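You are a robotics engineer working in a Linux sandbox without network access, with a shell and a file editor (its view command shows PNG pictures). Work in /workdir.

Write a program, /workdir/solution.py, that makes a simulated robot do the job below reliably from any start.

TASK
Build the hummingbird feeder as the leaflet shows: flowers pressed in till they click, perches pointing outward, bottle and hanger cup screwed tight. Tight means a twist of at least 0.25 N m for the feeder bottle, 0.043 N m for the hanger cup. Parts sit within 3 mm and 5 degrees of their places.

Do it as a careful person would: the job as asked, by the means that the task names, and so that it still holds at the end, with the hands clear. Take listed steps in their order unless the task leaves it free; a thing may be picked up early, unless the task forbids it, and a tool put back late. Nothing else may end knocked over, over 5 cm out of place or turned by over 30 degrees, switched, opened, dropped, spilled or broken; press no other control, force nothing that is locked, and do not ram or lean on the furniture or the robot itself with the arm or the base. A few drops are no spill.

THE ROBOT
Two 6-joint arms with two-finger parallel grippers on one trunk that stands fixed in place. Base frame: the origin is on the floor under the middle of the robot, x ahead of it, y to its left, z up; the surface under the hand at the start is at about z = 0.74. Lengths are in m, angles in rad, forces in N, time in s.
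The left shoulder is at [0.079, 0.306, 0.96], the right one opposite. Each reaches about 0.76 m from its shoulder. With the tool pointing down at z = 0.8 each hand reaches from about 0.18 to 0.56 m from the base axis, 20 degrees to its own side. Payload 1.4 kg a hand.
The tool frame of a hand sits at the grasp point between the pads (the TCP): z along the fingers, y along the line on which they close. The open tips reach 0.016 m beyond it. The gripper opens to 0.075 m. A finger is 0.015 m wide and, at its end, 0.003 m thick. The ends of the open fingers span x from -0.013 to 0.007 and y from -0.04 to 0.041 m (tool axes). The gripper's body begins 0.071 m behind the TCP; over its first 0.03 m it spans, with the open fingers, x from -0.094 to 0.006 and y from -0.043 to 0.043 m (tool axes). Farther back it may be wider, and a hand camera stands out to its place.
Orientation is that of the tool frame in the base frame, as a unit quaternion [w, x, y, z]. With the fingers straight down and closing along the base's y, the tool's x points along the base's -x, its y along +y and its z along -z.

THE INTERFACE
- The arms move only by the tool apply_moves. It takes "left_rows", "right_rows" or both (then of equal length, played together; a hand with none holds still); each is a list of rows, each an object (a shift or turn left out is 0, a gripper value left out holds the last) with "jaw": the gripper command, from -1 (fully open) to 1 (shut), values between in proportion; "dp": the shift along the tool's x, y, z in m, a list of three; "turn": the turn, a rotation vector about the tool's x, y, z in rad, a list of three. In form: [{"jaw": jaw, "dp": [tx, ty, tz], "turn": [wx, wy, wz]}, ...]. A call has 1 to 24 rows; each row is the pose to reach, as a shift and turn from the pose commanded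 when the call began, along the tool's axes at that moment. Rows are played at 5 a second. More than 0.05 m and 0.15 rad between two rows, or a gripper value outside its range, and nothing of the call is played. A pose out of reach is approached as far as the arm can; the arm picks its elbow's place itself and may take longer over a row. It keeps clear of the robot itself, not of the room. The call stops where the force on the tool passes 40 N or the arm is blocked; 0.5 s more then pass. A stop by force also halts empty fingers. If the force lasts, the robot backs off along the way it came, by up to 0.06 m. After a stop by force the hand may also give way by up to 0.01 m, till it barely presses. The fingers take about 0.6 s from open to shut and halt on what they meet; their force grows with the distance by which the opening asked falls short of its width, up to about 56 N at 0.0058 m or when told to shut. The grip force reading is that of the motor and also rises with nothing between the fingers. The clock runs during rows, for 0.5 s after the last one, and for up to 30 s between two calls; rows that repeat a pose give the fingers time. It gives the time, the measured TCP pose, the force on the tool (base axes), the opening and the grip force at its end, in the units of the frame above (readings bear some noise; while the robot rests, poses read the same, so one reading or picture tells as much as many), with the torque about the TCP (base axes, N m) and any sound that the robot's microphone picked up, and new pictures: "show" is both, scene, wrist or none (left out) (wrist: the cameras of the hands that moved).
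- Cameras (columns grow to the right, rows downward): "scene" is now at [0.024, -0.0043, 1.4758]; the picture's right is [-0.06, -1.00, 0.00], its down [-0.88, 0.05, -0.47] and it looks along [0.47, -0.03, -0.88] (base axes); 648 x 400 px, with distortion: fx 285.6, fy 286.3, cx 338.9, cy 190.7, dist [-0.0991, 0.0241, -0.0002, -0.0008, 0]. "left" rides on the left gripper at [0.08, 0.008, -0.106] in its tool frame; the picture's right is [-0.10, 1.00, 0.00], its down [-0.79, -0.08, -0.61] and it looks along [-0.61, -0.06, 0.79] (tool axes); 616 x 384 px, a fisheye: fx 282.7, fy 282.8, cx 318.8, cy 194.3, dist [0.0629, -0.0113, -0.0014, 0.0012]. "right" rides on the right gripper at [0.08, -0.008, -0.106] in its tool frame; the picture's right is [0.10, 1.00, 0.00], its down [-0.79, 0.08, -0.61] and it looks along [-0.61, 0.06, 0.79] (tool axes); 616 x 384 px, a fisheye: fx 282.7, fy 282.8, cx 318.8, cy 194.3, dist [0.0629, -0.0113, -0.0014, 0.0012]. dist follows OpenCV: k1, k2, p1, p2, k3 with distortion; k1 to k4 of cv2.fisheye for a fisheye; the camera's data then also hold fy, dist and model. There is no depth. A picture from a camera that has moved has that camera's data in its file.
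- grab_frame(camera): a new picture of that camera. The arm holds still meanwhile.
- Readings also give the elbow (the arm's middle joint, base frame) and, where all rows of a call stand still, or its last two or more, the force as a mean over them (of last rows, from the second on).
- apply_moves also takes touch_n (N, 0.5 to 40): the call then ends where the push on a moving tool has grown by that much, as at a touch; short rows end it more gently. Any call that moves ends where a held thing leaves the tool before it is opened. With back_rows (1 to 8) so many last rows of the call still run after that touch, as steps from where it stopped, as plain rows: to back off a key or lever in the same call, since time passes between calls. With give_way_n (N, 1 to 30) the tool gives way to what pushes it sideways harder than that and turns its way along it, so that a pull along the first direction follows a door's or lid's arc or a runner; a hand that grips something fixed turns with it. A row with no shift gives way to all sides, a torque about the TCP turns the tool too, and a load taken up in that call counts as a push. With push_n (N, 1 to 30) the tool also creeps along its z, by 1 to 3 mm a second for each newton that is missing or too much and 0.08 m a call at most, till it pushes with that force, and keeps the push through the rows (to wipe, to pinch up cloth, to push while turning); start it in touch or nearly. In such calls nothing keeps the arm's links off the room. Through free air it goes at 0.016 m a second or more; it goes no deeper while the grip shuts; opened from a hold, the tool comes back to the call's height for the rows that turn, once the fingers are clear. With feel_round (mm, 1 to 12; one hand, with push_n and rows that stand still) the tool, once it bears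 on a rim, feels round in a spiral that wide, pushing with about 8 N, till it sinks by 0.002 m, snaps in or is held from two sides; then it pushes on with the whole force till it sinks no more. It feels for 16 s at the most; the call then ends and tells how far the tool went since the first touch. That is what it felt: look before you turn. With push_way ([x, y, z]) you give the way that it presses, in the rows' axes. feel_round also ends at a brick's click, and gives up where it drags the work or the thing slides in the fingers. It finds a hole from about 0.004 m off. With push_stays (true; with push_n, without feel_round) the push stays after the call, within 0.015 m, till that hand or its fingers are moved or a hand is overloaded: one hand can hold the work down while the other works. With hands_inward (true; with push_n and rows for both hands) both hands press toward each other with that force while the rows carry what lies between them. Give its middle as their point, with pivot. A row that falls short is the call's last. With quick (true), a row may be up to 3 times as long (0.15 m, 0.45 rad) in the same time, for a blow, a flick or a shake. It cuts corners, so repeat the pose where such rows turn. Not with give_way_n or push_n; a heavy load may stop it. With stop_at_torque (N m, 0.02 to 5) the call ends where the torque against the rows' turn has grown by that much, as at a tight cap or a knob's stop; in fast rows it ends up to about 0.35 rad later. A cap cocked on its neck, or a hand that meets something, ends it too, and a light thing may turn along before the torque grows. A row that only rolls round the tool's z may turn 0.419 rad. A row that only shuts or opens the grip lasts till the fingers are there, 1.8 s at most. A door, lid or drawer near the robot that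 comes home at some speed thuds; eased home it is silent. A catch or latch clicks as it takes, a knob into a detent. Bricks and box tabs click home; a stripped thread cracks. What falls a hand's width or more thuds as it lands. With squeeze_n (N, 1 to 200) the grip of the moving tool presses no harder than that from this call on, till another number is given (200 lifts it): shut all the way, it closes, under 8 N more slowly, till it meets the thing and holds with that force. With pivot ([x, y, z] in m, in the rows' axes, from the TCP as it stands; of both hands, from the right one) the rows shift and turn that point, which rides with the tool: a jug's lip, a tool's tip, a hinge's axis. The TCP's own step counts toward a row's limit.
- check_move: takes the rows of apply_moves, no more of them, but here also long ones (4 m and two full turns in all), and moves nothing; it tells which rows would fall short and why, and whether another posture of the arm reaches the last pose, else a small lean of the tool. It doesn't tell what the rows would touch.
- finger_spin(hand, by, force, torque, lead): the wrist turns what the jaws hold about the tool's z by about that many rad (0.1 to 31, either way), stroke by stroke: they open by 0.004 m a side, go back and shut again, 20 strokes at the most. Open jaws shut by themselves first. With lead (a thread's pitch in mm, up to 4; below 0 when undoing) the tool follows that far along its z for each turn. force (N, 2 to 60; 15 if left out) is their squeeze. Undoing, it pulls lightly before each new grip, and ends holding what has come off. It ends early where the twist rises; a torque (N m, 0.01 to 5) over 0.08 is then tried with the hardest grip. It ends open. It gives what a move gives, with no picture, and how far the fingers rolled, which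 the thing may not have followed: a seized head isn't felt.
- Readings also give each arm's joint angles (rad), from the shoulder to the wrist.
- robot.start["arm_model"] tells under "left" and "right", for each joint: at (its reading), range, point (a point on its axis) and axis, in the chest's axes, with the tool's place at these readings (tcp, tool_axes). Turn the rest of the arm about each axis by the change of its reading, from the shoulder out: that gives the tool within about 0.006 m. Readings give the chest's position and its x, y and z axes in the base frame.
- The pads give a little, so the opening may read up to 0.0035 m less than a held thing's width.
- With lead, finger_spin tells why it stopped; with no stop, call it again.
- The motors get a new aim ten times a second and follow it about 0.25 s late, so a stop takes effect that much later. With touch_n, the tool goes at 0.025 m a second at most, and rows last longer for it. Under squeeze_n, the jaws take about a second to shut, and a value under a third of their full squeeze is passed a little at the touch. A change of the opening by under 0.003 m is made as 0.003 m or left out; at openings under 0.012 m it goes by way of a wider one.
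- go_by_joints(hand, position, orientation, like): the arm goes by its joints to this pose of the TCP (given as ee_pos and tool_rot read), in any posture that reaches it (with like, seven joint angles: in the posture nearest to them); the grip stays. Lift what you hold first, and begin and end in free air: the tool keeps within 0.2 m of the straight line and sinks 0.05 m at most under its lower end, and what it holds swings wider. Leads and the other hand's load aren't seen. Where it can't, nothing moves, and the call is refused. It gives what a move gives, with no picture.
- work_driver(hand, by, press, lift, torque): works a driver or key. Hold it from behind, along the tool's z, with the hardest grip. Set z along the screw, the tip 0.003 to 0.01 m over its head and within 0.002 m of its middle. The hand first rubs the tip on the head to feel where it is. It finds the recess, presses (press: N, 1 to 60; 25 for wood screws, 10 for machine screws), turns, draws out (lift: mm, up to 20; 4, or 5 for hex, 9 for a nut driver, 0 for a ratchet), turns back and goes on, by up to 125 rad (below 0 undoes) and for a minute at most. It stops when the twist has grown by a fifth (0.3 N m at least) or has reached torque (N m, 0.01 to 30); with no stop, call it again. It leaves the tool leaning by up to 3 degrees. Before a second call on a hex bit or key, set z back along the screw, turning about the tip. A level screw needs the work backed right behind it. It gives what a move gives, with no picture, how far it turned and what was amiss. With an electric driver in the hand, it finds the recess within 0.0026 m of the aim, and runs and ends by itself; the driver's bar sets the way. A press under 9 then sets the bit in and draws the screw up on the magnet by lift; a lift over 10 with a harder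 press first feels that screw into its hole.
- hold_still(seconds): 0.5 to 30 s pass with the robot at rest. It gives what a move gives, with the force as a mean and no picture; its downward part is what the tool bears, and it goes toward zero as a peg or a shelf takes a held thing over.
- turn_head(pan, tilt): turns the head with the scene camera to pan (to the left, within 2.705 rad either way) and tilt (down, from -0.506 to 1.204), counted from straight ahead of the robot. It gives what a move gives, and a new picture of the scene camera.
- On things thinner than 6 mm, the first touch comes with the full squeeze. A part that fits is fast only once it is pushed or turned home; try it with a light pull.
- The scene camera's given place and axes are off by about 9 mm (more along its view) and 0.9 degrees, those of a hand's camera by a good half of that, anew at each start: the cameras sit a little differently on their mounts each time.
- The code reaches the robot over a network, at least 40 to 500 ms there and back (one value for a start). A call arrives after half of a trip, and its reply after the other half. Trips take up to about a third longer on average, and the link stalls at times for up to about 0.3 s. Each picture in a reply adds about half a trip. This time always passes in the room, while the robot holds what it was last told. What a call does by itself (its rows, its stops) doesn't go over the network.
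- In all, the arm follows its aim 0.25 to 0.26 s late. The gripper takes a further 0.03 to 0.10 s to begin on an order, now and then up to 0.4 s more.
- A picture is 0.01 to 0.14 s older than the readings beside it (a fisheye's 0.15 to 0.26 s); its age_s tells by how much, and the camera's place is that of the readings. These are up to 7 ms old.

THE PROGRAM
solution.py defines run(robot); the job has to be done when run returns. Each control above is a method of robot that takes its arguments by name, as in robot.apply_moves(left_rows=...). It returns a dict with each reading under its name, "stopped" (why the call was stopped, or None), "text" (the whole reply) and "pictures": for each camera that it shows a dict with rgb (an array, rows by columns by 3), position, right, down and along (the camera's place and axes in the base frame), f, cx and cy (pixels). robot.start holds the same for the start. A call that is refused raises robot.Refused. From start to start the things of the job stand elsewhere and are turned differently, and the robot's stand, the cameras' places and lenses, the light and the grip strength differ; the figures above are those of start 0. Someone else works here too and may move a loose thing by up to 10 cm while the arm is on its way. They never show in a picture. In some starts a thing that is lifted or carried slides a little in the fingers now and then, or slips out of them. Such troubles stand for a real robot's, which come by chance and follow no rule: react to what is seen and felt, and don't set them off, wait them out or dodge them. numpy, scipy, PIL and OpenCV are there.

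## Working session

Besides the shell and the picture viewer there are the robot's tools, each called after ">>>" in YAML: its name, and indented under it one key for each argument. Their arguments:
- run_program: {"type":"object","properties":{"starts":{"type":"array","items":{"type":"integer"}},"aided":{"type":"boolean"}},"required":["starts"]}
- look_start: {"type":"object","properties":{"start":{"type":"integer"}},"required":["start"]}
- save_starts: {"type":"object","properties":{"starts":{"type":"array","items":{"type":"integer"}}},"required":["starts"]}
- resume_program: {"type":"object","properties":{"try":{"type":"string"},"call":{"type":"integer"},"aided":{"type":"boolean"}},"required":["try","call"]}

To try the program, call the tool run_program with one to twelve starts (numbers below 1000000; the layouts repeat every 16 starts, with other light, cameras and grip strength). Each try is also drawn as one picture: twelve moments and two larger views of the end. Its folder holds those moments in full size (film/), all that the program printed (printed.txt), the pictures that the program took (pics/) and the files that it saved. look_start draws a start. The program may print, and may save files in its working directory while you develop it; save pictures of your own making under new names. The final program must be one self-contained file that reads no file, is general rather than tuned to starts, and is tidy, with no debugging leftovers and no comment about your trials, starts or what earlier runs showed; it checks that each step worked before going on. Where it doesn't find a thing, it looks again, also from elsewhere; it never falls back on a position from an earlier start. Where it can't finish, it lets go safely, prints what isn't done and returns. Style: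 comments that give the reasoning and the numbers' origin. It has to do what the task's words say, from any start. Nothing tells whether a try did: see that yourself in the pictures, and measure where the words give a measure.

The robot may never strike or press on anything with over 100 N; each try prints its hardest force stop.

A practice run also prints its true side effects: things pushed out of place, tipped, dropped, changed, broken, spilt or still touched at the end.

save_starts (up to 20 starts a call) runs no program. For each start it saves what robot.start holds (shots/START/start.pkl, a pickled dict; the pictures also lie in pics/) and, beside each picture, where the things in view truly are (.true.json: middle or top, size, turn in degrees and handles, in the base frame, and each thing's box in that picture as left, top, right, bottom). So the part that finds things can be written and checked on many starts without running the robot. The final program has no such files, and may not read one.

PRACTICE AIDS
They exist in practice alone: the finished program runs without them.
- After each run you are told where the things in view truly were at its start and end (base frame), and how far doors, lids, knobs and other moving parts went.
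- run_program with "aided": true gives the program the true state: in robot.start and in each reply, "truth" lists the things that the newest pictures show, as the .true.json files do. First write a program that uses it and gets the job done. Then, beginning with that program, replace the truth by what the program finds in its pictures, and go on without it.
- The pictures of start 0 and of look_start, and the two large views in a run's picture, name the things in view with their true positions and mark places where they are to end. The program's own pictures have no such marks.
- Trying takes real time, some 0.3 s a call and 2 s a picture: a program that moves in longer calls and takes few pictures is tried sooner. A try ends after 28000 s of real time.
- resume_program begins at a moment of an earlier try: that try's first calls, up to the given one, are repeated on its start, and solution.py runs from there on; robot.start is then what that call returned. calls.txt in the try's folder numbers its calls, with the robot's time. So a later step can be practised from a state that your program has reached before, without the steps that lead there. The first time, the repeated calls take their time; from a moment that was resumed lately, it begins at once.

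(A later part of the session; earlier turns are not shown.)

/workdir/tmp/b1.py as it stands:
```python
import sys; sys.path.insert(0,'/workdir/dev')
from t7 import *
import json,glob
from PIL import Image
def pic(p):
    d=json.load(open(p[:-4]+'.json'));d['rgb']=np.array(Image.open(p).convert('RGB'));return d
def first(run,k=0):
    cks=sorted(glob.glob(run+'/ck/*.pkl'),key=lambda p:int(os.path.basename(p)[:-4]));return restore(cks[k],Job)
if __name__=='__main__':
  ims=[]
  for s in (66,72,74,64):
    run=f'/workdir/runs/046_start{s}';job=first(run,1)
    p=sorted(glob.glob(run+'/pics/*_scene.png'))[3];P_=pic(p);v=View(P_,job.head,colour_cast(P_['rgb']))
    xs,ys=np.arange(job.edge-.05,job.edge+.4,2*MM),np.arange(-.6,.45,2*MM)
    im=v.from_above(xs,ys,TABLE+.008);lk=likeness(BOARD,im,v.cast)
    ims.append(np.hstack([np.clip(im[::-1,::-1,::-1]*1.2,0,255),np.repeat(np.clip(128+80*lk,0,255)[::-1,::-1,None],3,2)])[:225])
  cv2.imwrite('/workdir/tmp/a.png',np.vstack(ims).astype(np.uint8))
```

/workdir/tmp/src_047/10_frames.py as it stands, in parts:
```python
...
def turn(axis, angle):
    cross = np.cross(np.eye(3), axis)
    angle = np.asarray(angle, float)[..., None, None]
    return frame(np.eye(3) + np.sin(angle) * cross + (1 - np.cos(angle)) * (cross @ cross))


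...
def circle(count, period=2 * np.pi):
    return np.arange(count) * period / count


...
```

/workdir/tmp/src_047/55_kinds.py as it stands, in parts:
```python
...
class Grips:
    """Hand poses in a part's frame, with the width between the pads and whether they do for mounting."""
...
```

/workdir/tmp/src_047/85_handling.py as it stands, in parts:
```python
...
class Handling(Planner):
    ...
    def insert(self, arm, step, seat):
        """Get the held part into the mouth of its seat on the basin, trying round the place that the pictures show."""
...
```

```bash
cd /workdir/tmp/m; cat > ../y2.py <<'E'
import sys
sys.path.insert(0,'/workdir/dev')
from t7 import *
for x in (14,16,17,18,19,20,21,23):
    g=Grips(PERCH.shape,[((x, 0, 25), turn(X, circle(12, np.pi)), 5, 4, NEVER)],0)
    z=g.poses[:,:3,2];print(x,len(g.poses),'z_x range',z[:,0].min().round(2),z[:,0].max().round(2), 'dirs',len(np.unique(z.round(2),axis=0)))
print(len(PERCH.grips.poses))
E
OMP_NUM_THREADS=1 python3 ../y2.py; cat ../w4.py; cd /workdir/dev; for r in 76 79 84 85; do echo == $r; grep -n "FAILED\|thud" /workdir/runs/047_start$r/log.txt | cut -c1-150; done
```

```text
14 6 z_x range -1.0 -0.87 dirs 5
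16 18 z_x range -1.0 0.0 dirs 13
17 28 z_x range -1.0 0.0 dirs 19
18 36 z_x range -1.0 0.26 dirs 27
19 35 z_x range -1.0 0.26 dirs 25
20 34 z_x range -1.0 0.5 dirs 23
21 36 z_x range -1.0 0.5 dirs 25
23 28 z_x range -1.0 0.5 dirs 17
805
import sys,re; sys.path.insert(0,'/workdir/dev')
from t7 import *
print({k.name:len(k.grips.poses) for k in (BASIN,COVER,FLOWER,PERCH,BOTTLE,CUP)})
def test(f,steps,kind):
    job=restore(f,Job)
    for t in job.things: t.failed=[]
    things=[t for t in job.loose(kind) if t.known]
    if not things: print(f,'none known');return
    t0=time.time();goals=job.goals(things[0],np.concatenate([s.seats for s in steps if s.name not in job.done]))
    picks=job.all_picks(things);t1=time.time();p=job.plan(things,goals);t2=time.time()
    print(f[14:],'goals',[(np.isfinite(g).sum(),g.min().round(1)) for g in goals.values()],'picks',len(picks),dict(zip(*np.unique([round(p.width*1e3) for p in picks],return_counts=True))),'%.0fs %.0fs'%(t1-t0,t2-t1),end=' ')
    if p is None: print('NONE');return
    w=[job.onward(p.arm,p.thing,p.grip,p.width,goals,d) for d in ((1,2) if np.isinf(goals[p.arm][p.index]) else (1,))]
    print(p.arm.side,ps(p.thing.pose()),gr(p.thing,p.index),'c %.1f direct %.1f'%(p.cost,goals[p.arm][p.index]),[(round(x[0],1),x[1] and round(kind.grips.widths[x[1]]*1e3)) for x in w])
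if __name__=='__main__':
  for s in range(64,76):
    run=f'/workdir/runs/046_start{s}';m=re.search(r'\[(\d+)\] CHECKPOINT stage hanger',open(run+'/log.txt').read())
    if m: test(f'{run}/ck/{m.group(1)}.pkl',CUP_STEPS,CUP)
  for f in ('046_start66/ck/729','046_start68/ck/544'): test(f'/workdir/runs/{f}.pkl',PERCH_STEPS,PERCH)
== 76
92:[179] FAILED no hand can mount the cover as it is held
272:[434] FAILED the left camera does not find the perch
356:[626] FAILED no hand can mount the perch as it is held
414:[770] FAILED there is no way to take and mount a perch
429:[855] FAILED there is no way to take and mount a perch
493:[991] FAILED the bottle is not where it was
582:[1081] FAILED the right arm finds no place to look from
697:[1228] FAILED the hanger cup is not where it was
== 79
221:[309] FAILED the flower has not clicked
388:[519] FAILED the left camera does not find the bottle
416:[585] FAILED the bottle is not where it was
596:[839] FAILED the left arm stopped: out of reach
== 84
195:[283] FAILED the flower is not where it was
331:[457] FAILED no hand can mount the perch as it is held
365:[510] apply_moves: heard: thud | stopped in row 14 (right hand): the held thing left the tool; the commanded pose is now the measured one
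367:[511] FAILED the right arm stopped: stopped in row 14 (right hand): the held thing left the tool; the commanded pose is now the measured one
439:[614] FAILED no hand can mount the perch as it is held
627:[869] FAILED the left camera does not find the hanger cup
== 85
202:[295] FAILED the flower has not clicked
240:[364] FAILED the flower is not where it was
266:[407] FAILED the flower is not where it was
272:[414] FAILED the flower is not where it was
450:[654] FAILED the left arm cannot reach that far
487:[728] FAILED the left arm finds no place to look from
491:[729] FAILED the left arm finds no place to look from
621:[920] FAILED the left arm finds no place to look from
625:[921] FAILED the left arm finds no place to look from
```

```bash
cd /workdir/dev; cat win.sh; W=190 sh win.sh 047_start76 140 200 | head -30; echo ...; W=190 sh win.sh 047_start76 415 1000 'obs . (basin|cover|bottle|cup|flower)|settle' | head -120
```

```text
#!/bin/bash
# win.sh RUN from to [pattern to drop]
awk -F'[][]' -v a=$2 -v b=$3 '$2>=a && $2<=b' /workdir/runs/$1/log.txt | grep -v -E "${4:-settle . ok|obs . .* ok|sup 0.00 n 0|<fetch|<mount|<plan $|>work|CHECKPOINT held|<watch|<press|<turn_down|<sweep}" | cut -c1-${W:-170}
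[140] obs R bottle NO sup 0.36 n 39 rel [0.0 0.0 0.0 mm 0.0 0.0 0.0 deg] own 0.0 0.0s
[143] IDENT at [ 0.477 -0.233] -> None [0.25 0.25 0.24 0.23 0.22 0.19] 3.7s
[147] IDENT at [ 0.477 -0.233] -> None [0.23 0.23 0.23 0.22 0.22 0.21] 0.9s
[147] <plan_slide (591.9 -14.3 0.7 | yaw -61.5 tilt 0.2) unease 13.7 edge 0.349 -> (511.9 -114.3 0.7 | yaw -61.5 tilt 0.2) 2.1
[149] >grasp left basin (591.9 -14.3 0.7 | yaw -61.5 tilt 0.2) k52 w17 at [-37.288 -64.585  21.576] z [ 0.354  0.612 -0.707] open 33 tilt 45 c 4.4
[166] <plan_slide (513.9 -108.4 0.5 | yaw -61.0 tilt 0.0) unease 2.5 edge 0.349 none
[166] >grasp left cover (486.9 151.7 0.4 | yaw 54.9 tilt 0.0) k63 w47 at [-0.   0.  23.8] z [ 0.  0. -1.] open 63 tilt 0 c 0.0
[179] <take width 45.2 grip off [0.3 0.2 0.5 mm 0.2 0.0 0.0 deg]
[179] FAILED no hand can mount the cover as it is held
[179] >lay_down left cover
[192] obs R basin NO sup 0.28 0.30 0.10 0.11 0.13 n 413 rel [0.0 0.0 0.0 mm 0.0 0.0 0.0 deg] own 0.0 0.8s
[192] obs R cover NO sup 0.01 0.04 0.03 0.01 0.03 0.06 0.00 0.05 0.04 0.03 0.03 0.02 0.05 0.05 n 210 rel [0.0 0.0 0.0 mm 0.0 0.0 0.0 deg] own 0.0 1.0s
[195] obs R basin NO sup 0.21 0.22 0.09 0.09 0.14 n 550 rel [0.0 0.0 0.0 mm 0.0 0.0 0.0 deg] own 0.0 0.8s
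[195] obs R cover NO sup 0.03 0.04 0.02 0.03 0.03 0.02 0.02 0.03 0.01 0.02 0.00 0.04 0.01 0.03 n 305 rel [0.0 0.0 0.0 mm 0.0 0.0 0.0 deg] own 0.0 0.9s
...
[422] <plan_slide (436.6 164.2 1.6 | yaw -62.4 tilt 0.0) unease 3.8 edge 0.349 none
[422] <plan 
[422] >grasp left perch5 (416.6 23.3 2.1 | yaw -157.1 tilt 36.1) k63 w13 at [ 4.666  0.    40.949] z [-0.259  0.    -0.966] open 29 tilt 51 c 0.6
[427] obs L perch5 NO sup 0.00 0.00 0.11 0.09 0.08 n 119 rel [0.0 0.0 0.0 mm 0.0 0.0 0.0 deg] own 0.0 0.2s
[430] obs L perch5 NO sup 0.00 0.00 0.00 0.00 0.00 n 140 rel [0.0 0.0 0.0 mm 0.0 0.0 0.0 deg] own 0.0 0.3s
[434] obs L perch5 NO sup 0.00 0.00 0.00 0.00 0.00 n 116 rel [0.0 0.0 0.0 mm 0.0 0.0 0.0 deg] own 0.0 0.2s
[434] FAILED the left camera does not find the perch
[434] <watch 0/0 in base (65.0 -0.0 3.4 | yaw 0.0 tilt 0.0) sd [0.3 0.3 3.3 mm 1.1 1.1 2.3 deg] F []
[437] obs L perch5 NO sup 0.00 0.00 0.00 0.00 0.00 0.00 0.00 0.00 0.00 0.00 0.00 0.00 0.00 0.00 n 127 rel [0.0 0.0 0.0 mm 0.0 0.0 0.0 deg] own 0.0 0.8s
[437] <watch 1/1 in base (65.0 0.0 3.4 | yaw 0.0 tilt 0.0) sd [0.3 0.3 3.3 mm 1.1 1.1 2.3 deg] F 0.2
[441] obs L perch5 NO sup 0.00 0.00 0.00 0.00 0.00 0.00 0.00 0.00 0.00 0.00 0.00 0.00 0.00 0.00 n 90 rel [0.0 0.0 0.0 mm 0.0 0.0 0.0 deg] own 0.0 0.4s
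[441] <watch 1/1 in base (65.0 0.0 3.4 | yaw 0.0 tilt 0.0) sd [0.3 0.3 3.3 mm 1.1 1.1 2.3 deg] F 0.1
[441] <watch 0/0 in base (-32.5 56.3 3.4 | yaw 120.0 tilt 0.0) sd [0.3 0.3 3.3 mm 1.1 1.1 2.3 deg] F []
[444] obs L perch5 NO sup 0.00 0.00 0.00 0.00 0.00 0.00 0.00 0.00 0.00 0.00 0.00 0.00 0.00 0.00 n 113 rel [0.0 0.0 0.0 mm 0.0 0.0 0.0 deg] own 0.0 0.5s
[444] <watch 1/1 in base (-32.5 56.3 3.6 | yaw 120.0 tilt 0.0) sd [0.3 0.3 1.1 mm 1.1 1.0 2.3 deg] F -0.3
[448] obs L perch5 NO sup 0.00 0.00 0.00 0.00 0.00 0.00 0.00 0.00 0.00 0.00 0.00 0.00 0.00 0.00 n 122 rel [0.0 0.0 0.0 mm 0.0 0.0 0.0 deg] own 0.0 0.9s
[448] <watch 1/1 in base (-32.5 56.3 3.6 | yaw 120.0 tilt 0.0) sd [0.3 0.3 1.1 mm 1.1 1.0 2.3 deg] F -0.3
[448] <watch 0/0 in base (-32.5 -56.3 3.4 | yaw -120.0 tilt 0.0) sd [0.3 0.3 3.3 mm 1.1 1.1 2.3 deg] F []
[451] obs L perch5 NO sup 0.00 0.00 0.00 0.00 0.00 0.00 0.00 0.00 0.00 0.00 0.00 0.00 0.00 0.00 n 105 rel [0.0 0.0 0.0 mm 0.0 0.0 0.0 deg] own 0.0 0.9s
[451] <watch 1/1 in base (-32.5 -56.3 3.4 | yaw -120.0 tilt 0.0) sd [0.3 0.3 3.3 mm 1.1 1.1 2.3 deg] F 0.4
[454] obs L perch5 NO sup 0.03 0.05 0.04 0.03 0.06 0.06 0.03 0.06 0.04 0.07 0.04 0.03 0.04 0.03 n 123 rel [0.0 0.0 0.0 mm 0.0 0.0 0.0 deg] own 0.0 0.5s
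[454] <watch 0/1 in base (-32.5 -56.3 3.4 | yaw -120.0 tilt 0.0) sd [0.3 0.3 3.3 mm 1.1 1.1 2.3 deg] F 0.2
[505] IDENT at [0.689 0.409] -> None [0.17 0.16 0.16 0.16 0.14 0.14] 2.1s
[509] IDENT at [0.689 0.409] -> None [0.15 0.15 0.13 0.13 0.12 0.11] 2.9s
[525] IDENT at [0.692 0.409] -> None [0.17 0.16 0.15 0.14 0.14 0.12] 2.2s
[528] IDENT at [0.692 0.409] -> None [0.21 0.19 0.17 0.17 0.17 0.17] 2.8s
[535] IDENT at [0.692 0.184] -> None [0.24 0.16 0.14 0.12 0.1  0.09] 2.3s
[538] IDENT at [0.692 0.184] -> None [0.14 0.14 0.14 0.14 0.13 0.13] 2.4s
[548] IDENT at [0.692 0.409] -> None [0.15 0.15 0.15 0.13 0.12 0.12] 2.2s
[551] IDENT at [0.692 0.409] -> None [0.2  0.18 0.17 0.16 0.16 0.14] 2.5s
[551] <plan_slide (436.9 164.1 1.1 | yaw -62.5 tilt 0.1) unease 3.8 edge 0.349 none
[551] <plan 
[551] >grasp right perch9 (635.2 -400.7 20.2 | yaw 82.7 tilt 110.3) k786 w5 at [35.921 18.4   15.966] z [-0.224 -0.5    0.837] open 21 tilt 37 c 1.4
[555] obs R perch9 ok sup 0.79 n 120 rel [-0.5 -0.8 -0.3 mm -0.2 -0.0 -0.3 deg] own 0.1 0.0s
[559] obs R perch9 ok sup 0.75 0.80 n 124 rel [-0.6 0.0 -0.2 mm -0.2 0.1 -0.1 deg] own 0.1 0.1s
[564] obs R perch9 ok sup 0.85 n 125 rel [-1.1 0.5 0.0 mm 0.2 1.0 -0.1 deg] own 1.2 0.0s
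[564] CHECKPOINT held0 t=948 cpu=111
[564] <take width 4.3 grip off [-1.0 -0.1 0.0 mm -0.9 -0.0 -0.5 deg]
[564] CHECKPOINT held perch9 t=948 cpu=111
[564] <fetch None
[564] >hand_over right k63 w13 at [ 4.666  0.    40.949] z [-0.259  0.    -0.966] at (409.7 -108.7 141.8 | yaw -119.7 tilt 108.8)
[571] obs R perch9 ok sup 0.79 n 124 rel [-0.0 0.1 0.2 mm 0.1 -0.2 0.1 deg] own 0.2 0.1s
[576] obs L perch9 ok sup 0.72 0.79 n 98 rel [2.4 1.9 -2.7 mm -0.6 -1.1 0.1 deg] own 0.2 0.1s
[579] obs L perch9 ok sup 0.83 n 113 rel [0.5 0.4 0.8 mm 0.4 -0.4 0.0 deg] own 0.0 0.1s
[591] obs L perch9 ok sup 0.87 n 132 rel [-0.0 -0.4 -0.1 mm 0.1 0.4 -0.2 deg] own 0.4 0.0s
[591] <hand_over width 13.2 grip off [1.2 -0.1 0.9 mm 0.1 -0.4 0.0 deg]
[591] >insert left seat [-32.5   -56.292   3.4  ] basin (437.0 164.2 1.1 | yaw -62.5 tilt 0.2)
[598] obs L perch9 ok sup 0.73 0.74 n 134 rel [0.3 0.0 0.2 mm 0.1 -0.2 -0.0 deg] own 0.4 0.3s
[598] <watch 2/1 in base (-31.9 -56.1 39.1 | yaw -119.7 tilt 0.3) sd [0.4 0.2 0.5 mm 0.3 0.4 0.2 deg] F 0.5
[600] obs L perch9 ok sup 0.70 0.70 n 134 rel [0.0 0.0 0.1 mm 0.0 0.0 -0.0 deg] own 0.1 0.1s
[600] <watch 2/1 in base (-34.1 -55.7 26.1 | yaw -119.7 tilt 0.5) sd [0.4 0.2 0.4 mm 0.2 0.3 0.2 deg] F 0.9
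[605] <plunge aim [-32.5 -56.3   3.4] at [-0.2  0.7  4.6] mouth 18.0 F [0.9 0.6 0.9]
[606] obs L perch9 ok sup 0.75 0.74 n 123 rel [-0.0 0.0 0.0 mm -0.0 -0.0 0.0 deg] own 0.0 0.2s
[606] <watch 2/1 in base (-32.0 -56.1 8.1 | yaw -120.0 tilt 0.1) sd [0.4 0.2 0.4 mm 0.2 0.3 0.2 deg] F 0.9
[608] <press [-0. -0. -8.] z 45.1 F [-0.5, -0.2, 6.9] w 13.2
[609] <press [ -0.  -0. -14.] z 44.4 F [-2.2, 0.5, 13.5] w 13.2
[613] obs L perch9 ok sup 0.87 n 108 rel [-0.1 0.0 -0.3 mm -0.0 -0.1 -0.0 deg] own 0.2 0.1s
[613] <watch 2/1 in base (-32.4 -56.3 2.8 | yaw -119.8 tilt 0.1) sd [0.3 0.2 0.4 mm 0.4 0.4 0.3 deg] F 0.0
[613] in_place perch 3 aside 0.1 height -0.6 angle 0.2
[613] CHECKPOINT mounted perch 3 t=1026 cpu=115
[613] <mount None
[613] <plan 
[613] >grasp right perch7 (448.1 -408.7 3.3 | yaw -8.3 tilt 36.6) k18 w13 at [-6.223  0.    34.223] z [ 0.707  0.    -0.707] open 29 tilt 8 c 0.0
[617] obs R perch7 ok sup 0.81 n 91 rel [-0.5 0.3 -0.2 mm 0.1 0.2 -0.1 deg] own 0.3 0.1s
[619] obs R perch7 ok sup 0.79 n 93 rel [-0.3 -0.3 0.0 mm -0.0 0.1 0.1 deg] own 0.1 0.0s
[626] obs R perch7 ok sup 0.82 n 86 rel [1.0 0.1 -0.2 mm 0.1 -0.9 0.3 deg] own 1.0 0.0s
[626] CHECKPOINT held0 t=1044 cpu=116
[626] <take width 13.5 grip off [0.2 0.0 0.4 mm -0.4 -1.2 -0.2 deg]
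[626] CHECKPOINT held perch7 t=1044 cpu=116
[626] <fetch None
[626] FAILED no hand can mount the perch as it is held
[626] >lay_down right perch7
[635] <watch 0/0 in base (65.0 0.0 3.4 | yaw 0.0 tilt 0.0) sd [0.3 0.3 3.3 mm 1.1 1.1 2.3 deg] F []
[642] obs L perch5 NO sup 0.00 0.00 0.00 0.00 0.00 0.00 0.00 0.00 0.00 0.00 0.00 0.00 0.00 0.00 n 99 rel [0.0 0.0 0.0 mm 0.0 0.0 0.0 deg] own 0.0 0.5s
[642] <watch 1/1 in base (65.0 0.0 3.4 | yaw 0.0 tilt 0.0) sd [0.3 0.3 3.3 mm 1.1 1.1 2.3 deg] F 0.4
[646] obs L perch5 NO sup 0.00 0.00 0.00 0.00 0.00 0.00 0.00 0.00 0.00 0.00 0.00 0.00 0.00 0.00 n 118 rel [0.0 0.0 0.0 mm 0.0 0.0 0.0 deg] own 0.0 0.6s
[646] <watch 1/1 in base (65.0 0.0 3.4 | yaw 0.0 tilt 0.0) sd [0.3 0.3 3.3 mm 1.1 1.1 2.3 deg] F 0.5
[646] <watch 0/0 in base (-32.5 56.3 3.4 | yaw 120.0 tilt 0.0) sd [0.3 0.3 3.3 mm 1.1 1.1 2.3 deg] F []
[649] obs L perch5 NO sup 0.00 0.00 0.00 0.00 0.00 0.00 0.00 0.00 0.00 0.00 0.00 0.00 0.00 0.00 n 90 rel [0.0 0.0 0.0 mm 0.0 0.0 0.0 deg] own 0.0 1.3s
[649] <watch 1/1 in base (-32.5 56.3 3.4 | yaw 120.0 tilt 0.0) sd [0.3 0.3 3.3 mm 1.1 1.1 2.3 deg] F 1.0
[652] obs L perch5 NO sup 0.00 0.00 0.00 0.00 0.00 0.00 0.00 0.00 0.00 0.00 0.00 0.00 0.00 0.00 n 134 rel [0.0 0.0 0.0 mm 0.0 0.0 0.0 deg] own 0.0 1.6s
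[652] <watch 1/1 in base (-32.5 56.3 3.4 | yaw 120.0 tilt 0.0) sd [0.3 0.3 3.3 mm 1.1 1.1 2.3 deg] F 1.0
[664] obs L perch7 ok sup 0.87 n 119 rel [-0.1 0.2 0.2 mm -0.2 -0.1 -0.4 deg] own 0.4 0.0s
[664] IDENT at [ 0.431 -0.005] -> perch7(438.3 -5.1 1.5 | yaw 133.6 tilt 37.0) [0.87 0.86 0.86 0.85 0.85 0.85] 2.7s
[713] IDENT at [0.689 0.409] -> None [0.19 0.18 0.15 0.14 0.12 0.11] 3.3s
[717] IDENT at [0.689 0.409] -> None [0.15 0.15 0.14 0.13 0.12 0.1 ] 2.3s
[735] <plan_slide (436.5 163.8 1.5 | yaw -62.6 tilt 0.1) unease 3.8 edge 0.349 none
[735] <plan 
[735] >grasp left perch7 (438.3 -5.2 1.5 | yaw 133.7 tilt 37.1) k63 w13 at [ 4.666  0.    40.949] z [-0.259  0.    -0.966] open 29 tilt 52 c 0.6
[741] obs L perch7 ok sup 0.84 n 116 rel [-1.8 -1.2 0.3 mm 0.3 -0.1 0.6 deg] own 0.2 0.0s
[744] obs L perch7 ok sup 0.69 0.76 n 126 rel [-0.8 1.0 -1.1 mm 0.0 -0.5 0.1 deg] own 0.1 0.1s
[750] obs L perch7 ok sup 0.87 n 131 rel [0.1 -0.2 -0.7 mm 0.3 -1.3 -0.7 deg] own 0.7 0.0s
[750] CHECKPOINT held0 t=1250 cpu=135
[750] <take width 13.2 grip off [0.4 0.0 0.5 mm 0.3 1.5 0.3 deg]
[750] CHECKPOINT held perch7 t=1250 cpu=135
[750] <fetch None
[750] >insert left seat [-32.5    56.292   3.4  ] basin (436.4 163.7 1.6 | yaw -62.6 tilt 0.1)
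[754] obs L perch7 ok sup 0.86 n 131 rel [0.1 -0.0 0.0 mm -0.1 -0.1 0.0 deg] own 0.1 0.1s
[754] <watch 2/1 in base (-32.9 51.2 37.3 | yaw 120.1 tilt 0.2) sd [0.4 0.2 0.4 mm 0.2 0.3 0.2 deg] F -0.6
[756] obs L perch7 ok sup 0.81 n 130 rel [0.1 -0.0 0.0 mm -0.0 -0.1 -0.0 deg] own 0.1 0.1s
[756] <watch 2/1 in base (-32.6 54.8 25.7 | yaw 120.1 tilt 0.4) sd [0.4 0.1 0.3 mm 0.2 0.3 0.2 deg] F 0.0
[760] <plunge aim [-32.5  56.3   3.4] at [-0.3  0.1  4.3] mouth 18.0 F [-0.3 -1.5  1.1]
[761] obs L perch7 ok sup 0.87 n 123 rel [0.1 0.0 0.0 mm 0.0 -0.1 -0.0 deg] own 0.1 0.1s
[761] <watch 2/1 in base (-32.2 55.9 7.6 | yaw 119.8 tilt 0.2) sd [0.3 0.1 0.3 mm 0.2 0.3 0.1 deg] F 1.1
[765] <press [-0. -0. -8.] z 44.9 F [-0.2, 0.1, 7.8] w 13.2
[766] <press [ -0.  -0. -14.] z 43.5 F [0.6, 0.6, 13.7] w 13.2
[770] obs L perch7 ok sup 0.87 n 109 rel [0.0 0.0 -0.1 mm -0.0 -0.0 0.0 deg] own 0.1 0.0s
[770] <watch 2/1 in base (-32.5 56.3 2.9 | yaw 120.2 tilt 0.2) sd [0.3 0.2 0.3 mm 0.4 0.3 0.2 deg] F -0.2
[770] in_place perch 2 aside 0.1 height -0.5 angle 0.3
[770] CHECKPOINT mounted perch 2 t=1281 cpu=137
[770] <mount None
[770] <plan NONE
[770] FAILED there is no way to take and mount a perch
[770] <watch 0/0 in base (65.0 -0.0 3.4 | yaw -0.0 tilt 0.0) sd [0.3 0.3 3.3 mm 1.1 1.1 2.3 deg] F []
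[773] obs L perch5 NO sup 0.00 0.00 0.00 0.00 0.00 0.00 0.00 0.00 0.00 0.00 0.00 0.00 0.00 0.00 n 102 rel [0.0 0.0 0.0 mm 0.0 0.0 0.0 deg] own 0.0 0.5s
[773] <watch 1/1 in base (65.0 0.0 3.4 | yaw -0.0 tilt 0.0) sd [0.3 0.3 3.3 mm 1.1 1.1 2.3 deg] F 0.1
[777] obs L perch5 NO sup 0.00 0.00 0.00 0.00 0.00 0.00 0.00 0.00 0.00 0.00 0.00 0.00 0.00 0.00 n 126 rel [0.0 0.0 0.0 mm 0.0 0.0 0.0 deg] own 0.0 0.5s
[777] <watch 0/1 in base (65.0 0.0 3.4 | yaw -0.0 tilt 0.0) sd [0.3 0.3 3.3 mm 1.1 1.1 2.3 deg] F 0.5
[830] IDENT at [0.689 0.409] -> None [0.18 0.17 0.15 0.15 0.14 0.14] 2.3s
[834] IDENT at [0.689 0.409] -> None [0.18 0.14 0.13 0.13 0.13 0.12] 4.0s
```

```bash
cd /workdir/dev; W=190 sh win.sh 047_start76 835 945 'obs . (basin|cover|bottle|cup|flower)|settle|watch' | head -30;  grep -n "perch5" /workdir/runs/047_start76/log.txt | head -12 | cut -c1-150; grep -n "scene" /workdir/runs/047_start76/calls.txt | head -20 | cut -c1-80; python3 ov.py 047:76 p2 p419 p427 p456
```

```text
[855] <plan_slide (436.8 164.4 1.3 | yaw -62.2 tilt 0.0) unease 3.8 edge 0.349 none
[855] <plan NONE
[855] FAILED there is no way to take and mount a perch
[859] obs L perch5 NO sup 0.00 0.00 0.00 0.00 0.00 0.00 0.00 0.00 0.00 0.00 0.00 0.00 0.00 0.00 n 123 rel [0.0 0.0 0.0 mm 0.0 0.0 0.0 deg] own 0.0 0.4s
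[863] obs L perch5 NO sup 0.00 0.00 0.00 0.00 0.00 0.00 0.00 0.00 0.00 0.00 0.00 0.00 0.00 0.00 n 103 rel [0.0 0.0 0.0 mm 0.0 0.0 0.0 deg] own 0.0 1.0s
[912] IDENT at [0.707 0.181] -> None [0.15 0.15 0.15 0.13 0.11 0.11] 2.3s
[915] IDENT at [0.707 0.181] -> None [0.26 0.26 0.25 0.23 0.22 0.21] 2.2s
[922] IDENT at [0.692 0.409] -> None [0.17 0.16 0.14 0.14 0.13 0.13] 2.4s
[925] IDENT at [0.692 0.409] -> None [0.21 0.18 0.17 0.17 0.16 0.16] 2.3s
[932] obs L perch5 ok sup 0.82 n 109 rel [0.0 0.4 -0.2 mm 0.4 0.3 0.1 deg] own 0.3 0.1s
[932] IDENT at [0.371 0.211] -> perch5(403.8 216.5 1.3 | yaw -142.0 tilt 36.3) [0.88 0.88 0.88 0.44 0.43 0.31] 3.5s
[932] <plan_slide (436.7 164.4 1.2 | yaw -62.1 tilt 0.1) unease 7.0 edge 0.349 -> (436.7 124.4 1.2 | yaw -62.1 tilt 0.1) 4.7
[934] >grasp left basin (436.7 164.4 1.2 | yaw -62.1 tilt 0.1) k3 w17 at [68.   0.  24.3] z [ 0.  0. -1.] open 33 tilt 0 c 4.0
51:[120] obs R perch5 ok sup 0.88 n 118 rel [0.2 0.2 0.1 mm 0.9 -0.5 0.1 deg] own 0.3 0.1s
52:[120] IDENT at [ 0.44 -0.02] -> perch5(454.7 -23.7 1.8 | yaw -173.0 tilt 35.9) [0.92 0.92 0.92 0.91 0.91 0.67] 8.0s
104:[203] obs L perch5 ok sup 0.88 n 101 rel [0.2 -0.1 1.0 mm 0.1 0.0 0.1 deg] own 0.7 0.0s
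106:[206] obs L perch5 NO sup 0.00 n 0 rel [0.0 0.0 0.0 mm 0.0 0.0 0.0 deg] own 0.0 0.0s
257:[404] obs L perch5 ok sup 0.87 n 112 rel [0.1 0.3 -0.2 mm 0.2 -0.1 0.2 deg] own 0.4 0.1s
258:[404] IDENT at [0.365 0.013] -> perch5(416.5 23.5 2.3 | yaw -157.0 tilt 36.1) [0.84 0.59 0.59 0.57 0.55 0.41] 7.3s
268:[422] >grasp left perch5 (416.6 23.3 2.1 | yaw -157.1 tilt 36.1) k63 w13 at [ 4.666  0.    40.949] z [-0.259  0.    -0.966] open 29 tilt 51 c 0.6
269:[427] obs L perch5 NO sup 0.00 0.00 0.11 0.09 0.08 n 119 rel [0.0 0.0 0.0 mm 0.0 0.0 0.0 deg] own 0.0 0.2s
270:[430] obs L perch5 NO sup 0.00 0.00 0.00 0.00 0.00 n 140 rel [0.0 0.0 0.0 mm 0.0 0.0 0.0 deg] own 0.0 0.3s
271:[434] obs L perch5 NO sup 0.00 0.00 0.00 0.00 0.00 n 116 rel [0.0 0.0 0.0 mm 0.0 0.0 0.0 deg] own 0.0 0.2s
275:[437] obs L perch5 NO sup 0.00 0.00 0.00 0.00 0.00 0.00 0.00 0.00 0.00 0.00 0.00 0.00 0.00 0.00 n 127 rel [0.0 0.0 0.0 mm 0.0 0.0 0.0 deg] own 0.0
278:[441] obs L perch5 NO sup 0.00 0.00 0.00 0.00 0.00 0.00 0.00 0.00 0.00 0.00 0.00 0.00 0.00 0.00 n 90 rel [0.0 0.0 0.0 mm 0.0 0.0 0.0 deg] own 0.0 
4
```

View /workdir/tmp/a.png

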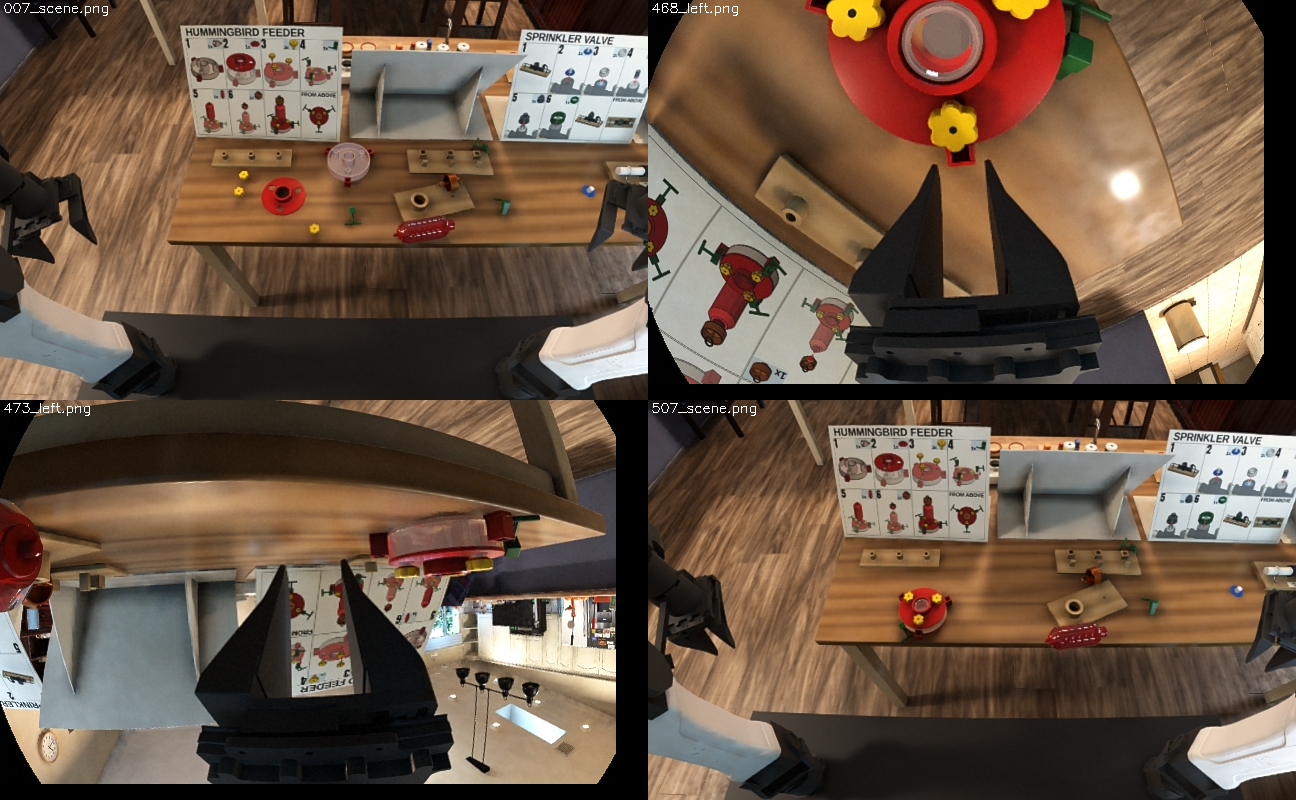

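```bash
cd /workdir/dev; W=190 sh win.sh 047_start76 385 423 'settle' | head -40; python3 ov.py 047:76 p396 p404 p408 p411
```

```text
[400] obs L basin ok sup 0.78 n 674 rel [0.3 -0.9 -1.6 mm 0.2 0.1 -0.2 deg] own 0.5 0.5s
[404] obs L basin ok sup 0.82 n 582 rel [-0.4 0.8 -0.6 mm 0.3 -0.2 -0.0 deg] own 0.3 0.9s
[404] obs L perch5 ok sup 0.87 n 112 rel [0.1 0.3 -0.2 mm 0.2 -0.1 0.2 deg] own 0.4 0.1s
[404] IDENT at [0.365 0.013] -> perch5(416.5 23.5 2.3 | yaw -157.0 tilt 36.1) [0.84 0.59 0.59 0.57 0.55 0.41] 7.3s
[404] <plan_slide (436.6 -33.8 2.2 | yaw -63.0 tilt 0.2) unease 8.7 edge 0.349 -> (436.6 166.2 2.2 | yaw -63.0 tilt 0.2) 3.8
[406] >grasp left basin (436.6 -33.8 2.2 | yaw -63.0 tilt 0.2) k26 w17 at [-34.    58.89  24.3 ] z [-0.  0. -1.] open 33 tilt 0 c 4.0
[411] obs L basin ok sup 0.85 n 488 rel [0.9 -0.5 -0.7 mm -0.0 0.1 -0.1 deg] own 0.2 0.3s
[413] obs L basin ok sup 0.83 n 508 rel [0.1 -0.1 -0.2 mm 0.1 0.1 -0.1 deg] own 0.0 0.4s
[422] obs L basin ok sup 0.86 n 515 rel [-0.3 -0.7 2.8 mm -0.1 0.1 0.7 deg] own 1.7 0.2s
[422] <plan_slide (436.6 164.2 1.6 | yaw -62.4 tilt 0.0) unease 3.8 edge 0.349 none
[422] <plan 
[422] >grasp left perch5 (416.6 23.3 2.1 | yaw -157.1 tilt 36.1) k63 w13 at [ 4.666  0.    40.949] z [-0.259  0.    -0.966] open 29 tilt 51 c 0.6
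4
```

View /workdir/tmp/a.png

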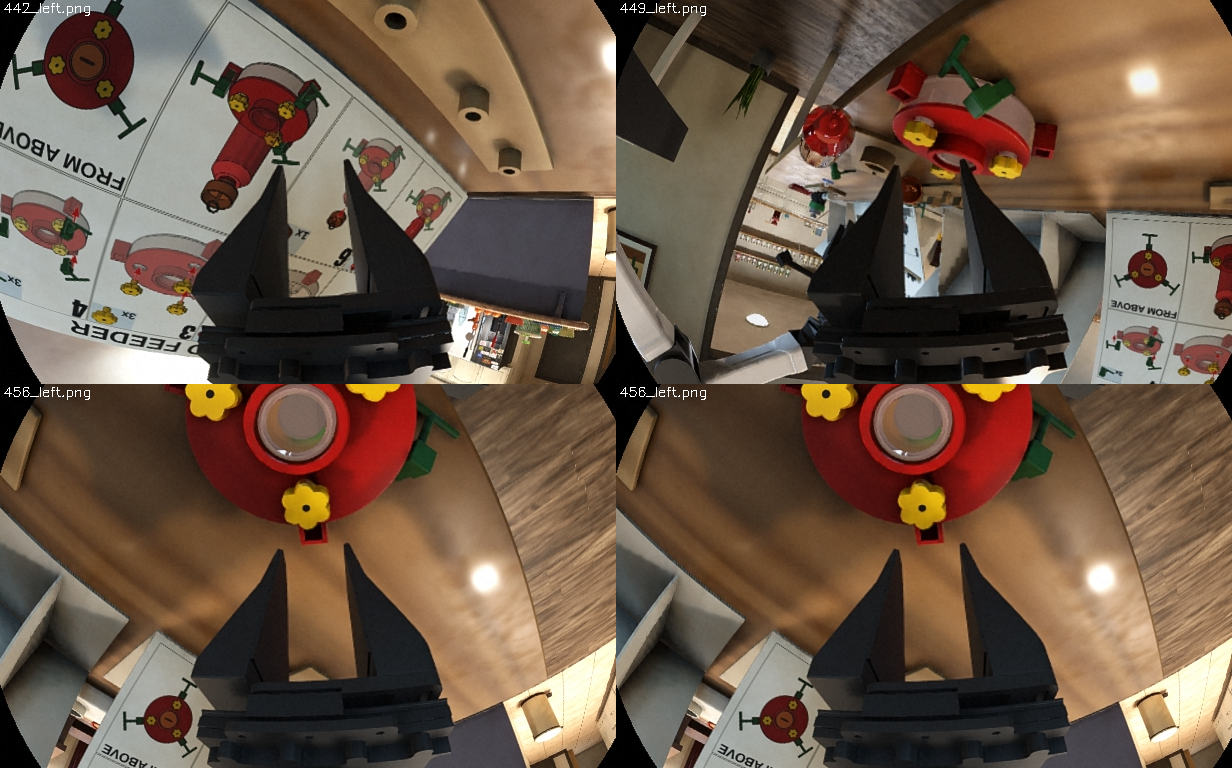

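```bash
cd /workdir/dev; grep -E "IDENT|plan_slide|>grasp|FAILED|lay_down|hand_over" /workdir/runs/047_start76/log.txt | head -42 | cut -c1-170; grep -n "obs . basin" /workdir/runs/047_start76/log.txt | awk -F'[][]' '$2>=147 && $2<=215' | cut -c1-150; python3 ov.py 047:76 p163 p181 p186 p192
```

```text
[57] IDENT at [0.479 0.163] -> cover(486.1 151.0 -0.2 | yaw 54.9 tilt 0.0) [0.8  0.8  0.8  0.64 0.63 0.63] 8.5s
[66] IDENT at [ 0.392 -0.176] -> None [0.36 0.34 0.33 0.31 0.31 0.26] 4.3s
[70] IDENT at [ 0.392 -0.176] -> bottle(399.2 -264.7 27.7 | yaw 104.5 tilt 90.1) [0.55 0.54 0.54 0.54 0.51 0.51] 5.7s
[77] IDENT at [ 0.524 -0.293] -> cup(525.5 -297.1 33.0 | yaw 15.3 tilt 90.0) [0.76 0.76 0.76 0.76 0.76 0.75] 9.0s
[84] IDENT at [0.545 0.253] -> flower8(535.3 260.1 -0.9 | yaw 146.9 tilt 1.3) [0.92 0.91 0.91 0.89 0.89 0.89] 2.5s
[90] IDENT at [0.491 0.277] -> flower6(483.8 262.3 -0.7 | yaw 15.8 tilt 2.5) [0.88 0.88 0.88 0.88 0.88 0.88] 1.2s
[96] IDENT at [0.386 0.055] -> flower4(384.5 63.7 -0.4 | yaw 9.4 tilt 1.8) [0.89 0.89 0.87 0.87 0.87 0.87] 1.5s
[103] IDENT at [ 0.659 -0.398] -> perch9(636.5 -401.4 20.9 | yaw 82.4 tilt 110.5) [0.82 0.82 0.81 0.81 0.81 0.81] 16.2s
[110] IDENT at [ 0.464 -0.416] -> perch7(447.8 -407.8 3.4 | yaw -8.2 tilt 36.8) [0.86 0.86 0.86 0.85 0.83 0.49] 10.6s
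[120] IDENT at [ 0.44 -0.02] -> perch5(454.7 -23.7 1.8 | yaw -173.0 tilt 35.9) [0.92 0.92 0.92 0.91 0.91 0.67] 8.0s
[130] IDENT at [0.603 0.247] -> flowerB(605.7 253.8 -0.9 | yaw 90.8 tilt 0.2) [0.77 0.77 0.77 0.43 0.41 0.36] 3.8s
[137] IDENT at [ 0.6   -0.293] -> perchB(608.2 -294.2 -0.1 | yaw -89.0 tilt 0.1) [0.7  0.69 0.69 0.53 0.5  0.49] 7.0s
[143] IDENT at [ 0.477 -0.233] -> None [0.25 0.25 0.24 0.23 0.22 0.19] 3.7s
[147] IDENT at [ 0.477 -0.233] -> None [0.23 0.23 0.23 0.22 0.22 0.21] 0.9s
[147] <plan_slide (591.9 -14.3 0.7 | yaw -61.5 tilt 0.2) unease 13.7 edge 0.349 -> (511.9 -114.3 0.7 | yaw -61.5 tilt 0.2) 2.1
[149] >grasp left basin (591.9 -14.3 0.7 | yaw -61.5 tilt 0.2) k52 w17 at [-37.288 -64.585  21.576] z [ 0.354  0.612 -0.707] open 33 tilt 45 c 4.4
[166] <plan_slide (513.9 -108.4 0.5 | yaw -61.0 tilt 0.0) unease 2.5 edge 0.349 none
[166] >grasp left cover (486.9 151.7 0.4 | yaw 54.9 tilt 0.0) k63 w47 at [-0.   0.  23.8] z [ 0.  0. -1.] open 63 tilt 0 c 0.0
[179] FAILED no hand can mount the cover as it is held
[179] >lay_down left cover
[206] IDENT at [0.482 0.076] -> cover(489.0 62.7 0.0 | yaw 45.3 tilt 0.0) [0.87 0.87 0.86 0.68 0.67 0.67] 1.3s
[215] IDENT at [ 0.465 -0.245] -> bottleB(469.6 -247.6 -0.9 | yaw -65.9 tilt 0.1) [0.8  0.8  0.66 0.65 0.34 0.33] 1.7s
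[215] <plan_slide (515.2 -107.2 0.9 | yaw -60.8 tilt 0.2) unease 2.6 edge 0.349 none
[215] >grasp right cover (489.0 62.5 0.1 | yaw 45.3 tilt 0.0) k59 w47 at [-4.65   0.    22.554] z [ 0.5    0.    -0.866] open 63 tilt 30 c 0.5
[247] <plan_slide (514.6 -108.1 0.5 | yaw -61.0 tilt 0.1) unease 13.5 edge 0.349 -> (434.6 -28.1 0.5 | yaw -61.0 tilt 0.1) 5.7
[247] >grasp right basin (514.6 -108.1 0.5 | yaw -61.0 tilt 0.1) k3 w17 at [68.   0.  24.3] z [ 0.  0. -1.] open 33 tilt 0 c 5.4
[265] <plan_slide (439.6 -31.6 1.2 | yaw -61.5 tilt 0.1) unease 6.6 edge 0.349 none
[265] >grasp left flower8 (535.5 259.3 0.3 | yaw 146.3 tilt 1.3) k121 w23 at [ 0.  -0.  30.3] z [-0.  0. -1.] open 39 tilt 1 c 0.0
[296] >grasp right flower4 (385.5 63.7 -0.4 | yaw 9.4 tilt 1.6) k121 w23 at [ 0.  -0.  30.3] z [-0.  0. -1.] open 39 tilt 2 c 0.1
[327] >grasp left flower6 (484.1 262.2 -0.6 | yaw 15.9 tilt 2.4) k24 w23 at [-0.   0.  30.3] z [ 0.  0. -1.] open 39 tilt 2 c 0.0
[404] IDENT at [0.365 0.013] -> perch5(416.5 23.5 2.3 | yaw -157.0 tilt 36.1) [0.84 0.59 0.59 0.57 0.55 0.41] 7.3s
[404] <plan_slide (436.6 -33.8 2.2 | yaw -63.0 tilt 0.2) unease 8.7 edge 0.349 -> (436.6 166.2 2.2 | yaw -63.0 tilt 0.2) 3.8
[406] >grasp left basin (436.6 -33.8 2.2 | yaw -63.0 tilt 0.2) k26 w17 at [-34.    58.89  24.3 ] z [-0.  0. -1.] open 33 tilt 0 c 4.0
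[422] <plan_slide (436.6 164.2 1.6 | yaw -62.4 tilt 0.0) unease 3.8 edge 0.349 none
[422] >grasp left perch5 (416.6 23.3 2.1 | yaw -157.1 tilt 36.1) k63 w13 at [ 4.666  0.    40.949] z [-0.259  0.    -0.966] open 29 tilt 51 c 0.6
[434] FAILED the left camera does not find the perch
[505] IDENT at [0.689 0.409] -> None [0.17 0.16 0.16 0.16 0.14 0.14] 2.1s
[509] IDENT at [0.689 0.409] -> None [0.15 0.15 0.13 0.13 0.12 0.11] 2.9s
[525] IDENT at [0.692 0.409] -> None [0.17 0.16 0.15 0.14 0.14 0.12] 2.2s
[528] IDENT at [0.692 0.409] -> None [0.21 0.19 0.17 0.17 0.17 0.17] 2.8s
[535] IDENT at [0.692 0.184] -> None [0.24 0.16 0.14 0.12 0.1  0.09] 2.3s
[538] IDENT at [0.692 0.184] -> None [0.14 0.14 0.14 0.14 0.13 0.13] 2.4s
75:[154] obs L basin ok sup 0.65 0.72 n 257 rel [-1.4 -2.3 -0.2 mm 0.2 -0.2 -0.2 deg] own 0.2 0.1s
77:[157] obs L basin ok sup 0.71 0.69 n 249 rel [-0.1 -0.0 0.3 mm 0.1 -0.1 0.0 deg] own 0.0 0.3s
79:[166] obs L basin ok sup 0.67 0.70 n 253 rel [-0.4 -0.0 1.3 mm 0.1 -0.2 -0.0 deg] own 0.7 0.2s
95:[192] obs R basin NO sup 0.28 0.30 0.10 0.11 0.13 n 413 rel [0.0 0.0 0.0 mm 0.0 0.0 0.0 deg] own 0.0 0.8s
98:[195] obs R basin NO sup 0.21 0.22 0.09 0.09 0.14 n 550 rel [0.0 0.0 0.0 mm 0.0 0.0 0.0 deg] own 0.0 0.8s
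101:[199] obs S basin ok sup 0.85 n 141 rel [-0.4 2.5 -0.9 mm 0.1 -0.1 0.1 deg] own 1.7 0.1s
102:[203] obs L basin ok sup 0.73 n 229 rel [-0.3 -0.0 0.4 mm -0.2 -0.2 0.0 deg] own 0.2 0.1s
109:[212] obs R basin ok sup 0.76 n 230 rel [1.3 -0.2 0.8 mm 0.1 0.1 -0.2 deg] own 0.3 0.2s
112:[215] obs R basin ok sup 0.91 n 404 rel [0.3 -0.5 0.6 mm -0.1 -0.1 0.1 deg] own 0.2 0.1s
4
```

View /workdir/tmp/a.png

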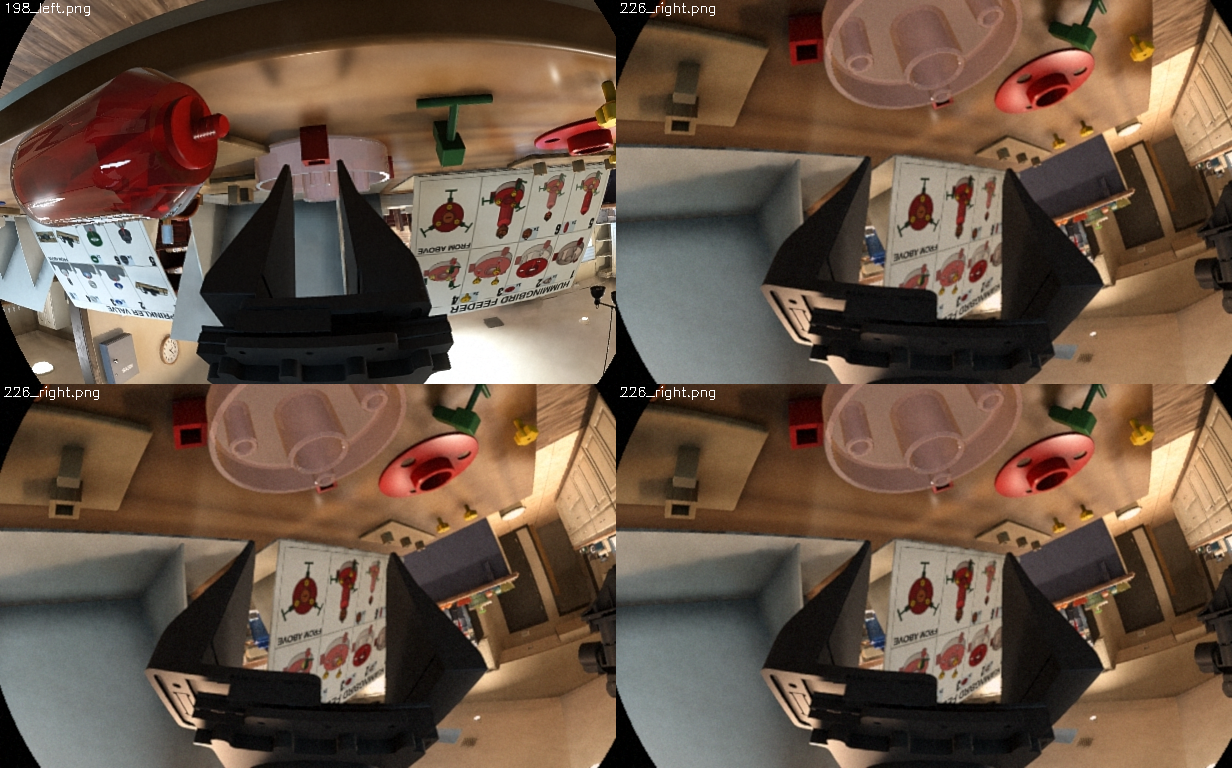

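```bash
cd /workdir/dev; python3 ov.py 047:76 p140 p143 p147 p215; W=190 sh win.sh 047_start76 138 148 'settle'; cat ../tmp/b3.py
```

```text
4
[140] obs R bottle NO sup 0.36 n 39 rel [0.0 0.0 0.0 mm 0.0 0.0 0.0 deg] own 0.0 0.0s
[140] obs R cup ok sup 0.61 n 94 rel [-0.8 1.2 -0.6 mm 0.1 0.2 0.2 deg] own 0.1 0.0s
[143] obs R bottle ok sup 0.73 n 71 rel [-0.3 1.7 0.1 mm -0.0 0.2 -0.1 deg] own 1.0 0.1s
[143] obs R cup ok sup 0.70 n 115 rel [-0.1 -0.7 1.9 mm -0.1 -0.2 0.2 deg] own 0.4 0.1s
[143] IDENT at [ 0.477 -0.233] -> None [0.25 0.25 0.24 0.23 0.22 0.19] 3.7s
[147] obs R bottle ok sup 0.44 n 128 rel [-0.2 0.2 -0.3 mm -0.2 0.2 -0.0 deg] own 0.2 0.1s
[147] obs R cup ok sup 0.65 n 111 rel [1.3 0.2 -0.0 mm 0.1 -0.1 0.2 deg] own 0.2 0.0s
[147] IDENT at [ 0.477 -0.233] -> None [0.23 0.23 0.23 0.22 0.22 0.21] 0.9s
[147] <plan_slide (591.9 -14.3 0.7 | yaw -61.5 tilt 0.2) unease 13.7 edge 0.349 -> (511.9 -114.3 0.7 | yaw -61.5 tilt 0.2) 2.1
import sys; sys.path.insert(0,'/workdir/tmp')
from b1 import *
for s in (64,68,72,74):
    run=f'/workdir/runs/046_start{s}'
    for c in sorted(glob.glob(run+'/ck/*.pkl'),key=lambda p:int(os.path.basename(p)[:-4])):
        job=restore(c,Job)
        if sum(t.known for t in job.things)>=11: break
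    P_=pic(sorted(glob.glob(run+'/pics/*_scene.png'))[3]);v=View(P_,job.head,colour_cast(P_['rgb']))
    pos=[(b.kind.name,b.pose()[:2,3].round(2)) for b in job.boards]
    for b in job.boards: b.known=False
    print(s,pos,[job.outlines(v,k)[:,:2].round(2).tolist() for k in BOARDS])
    job.cup.known=False;print(job.cup.middle(),job.patches(v,CUP)[:3].round(2).tolist())
```

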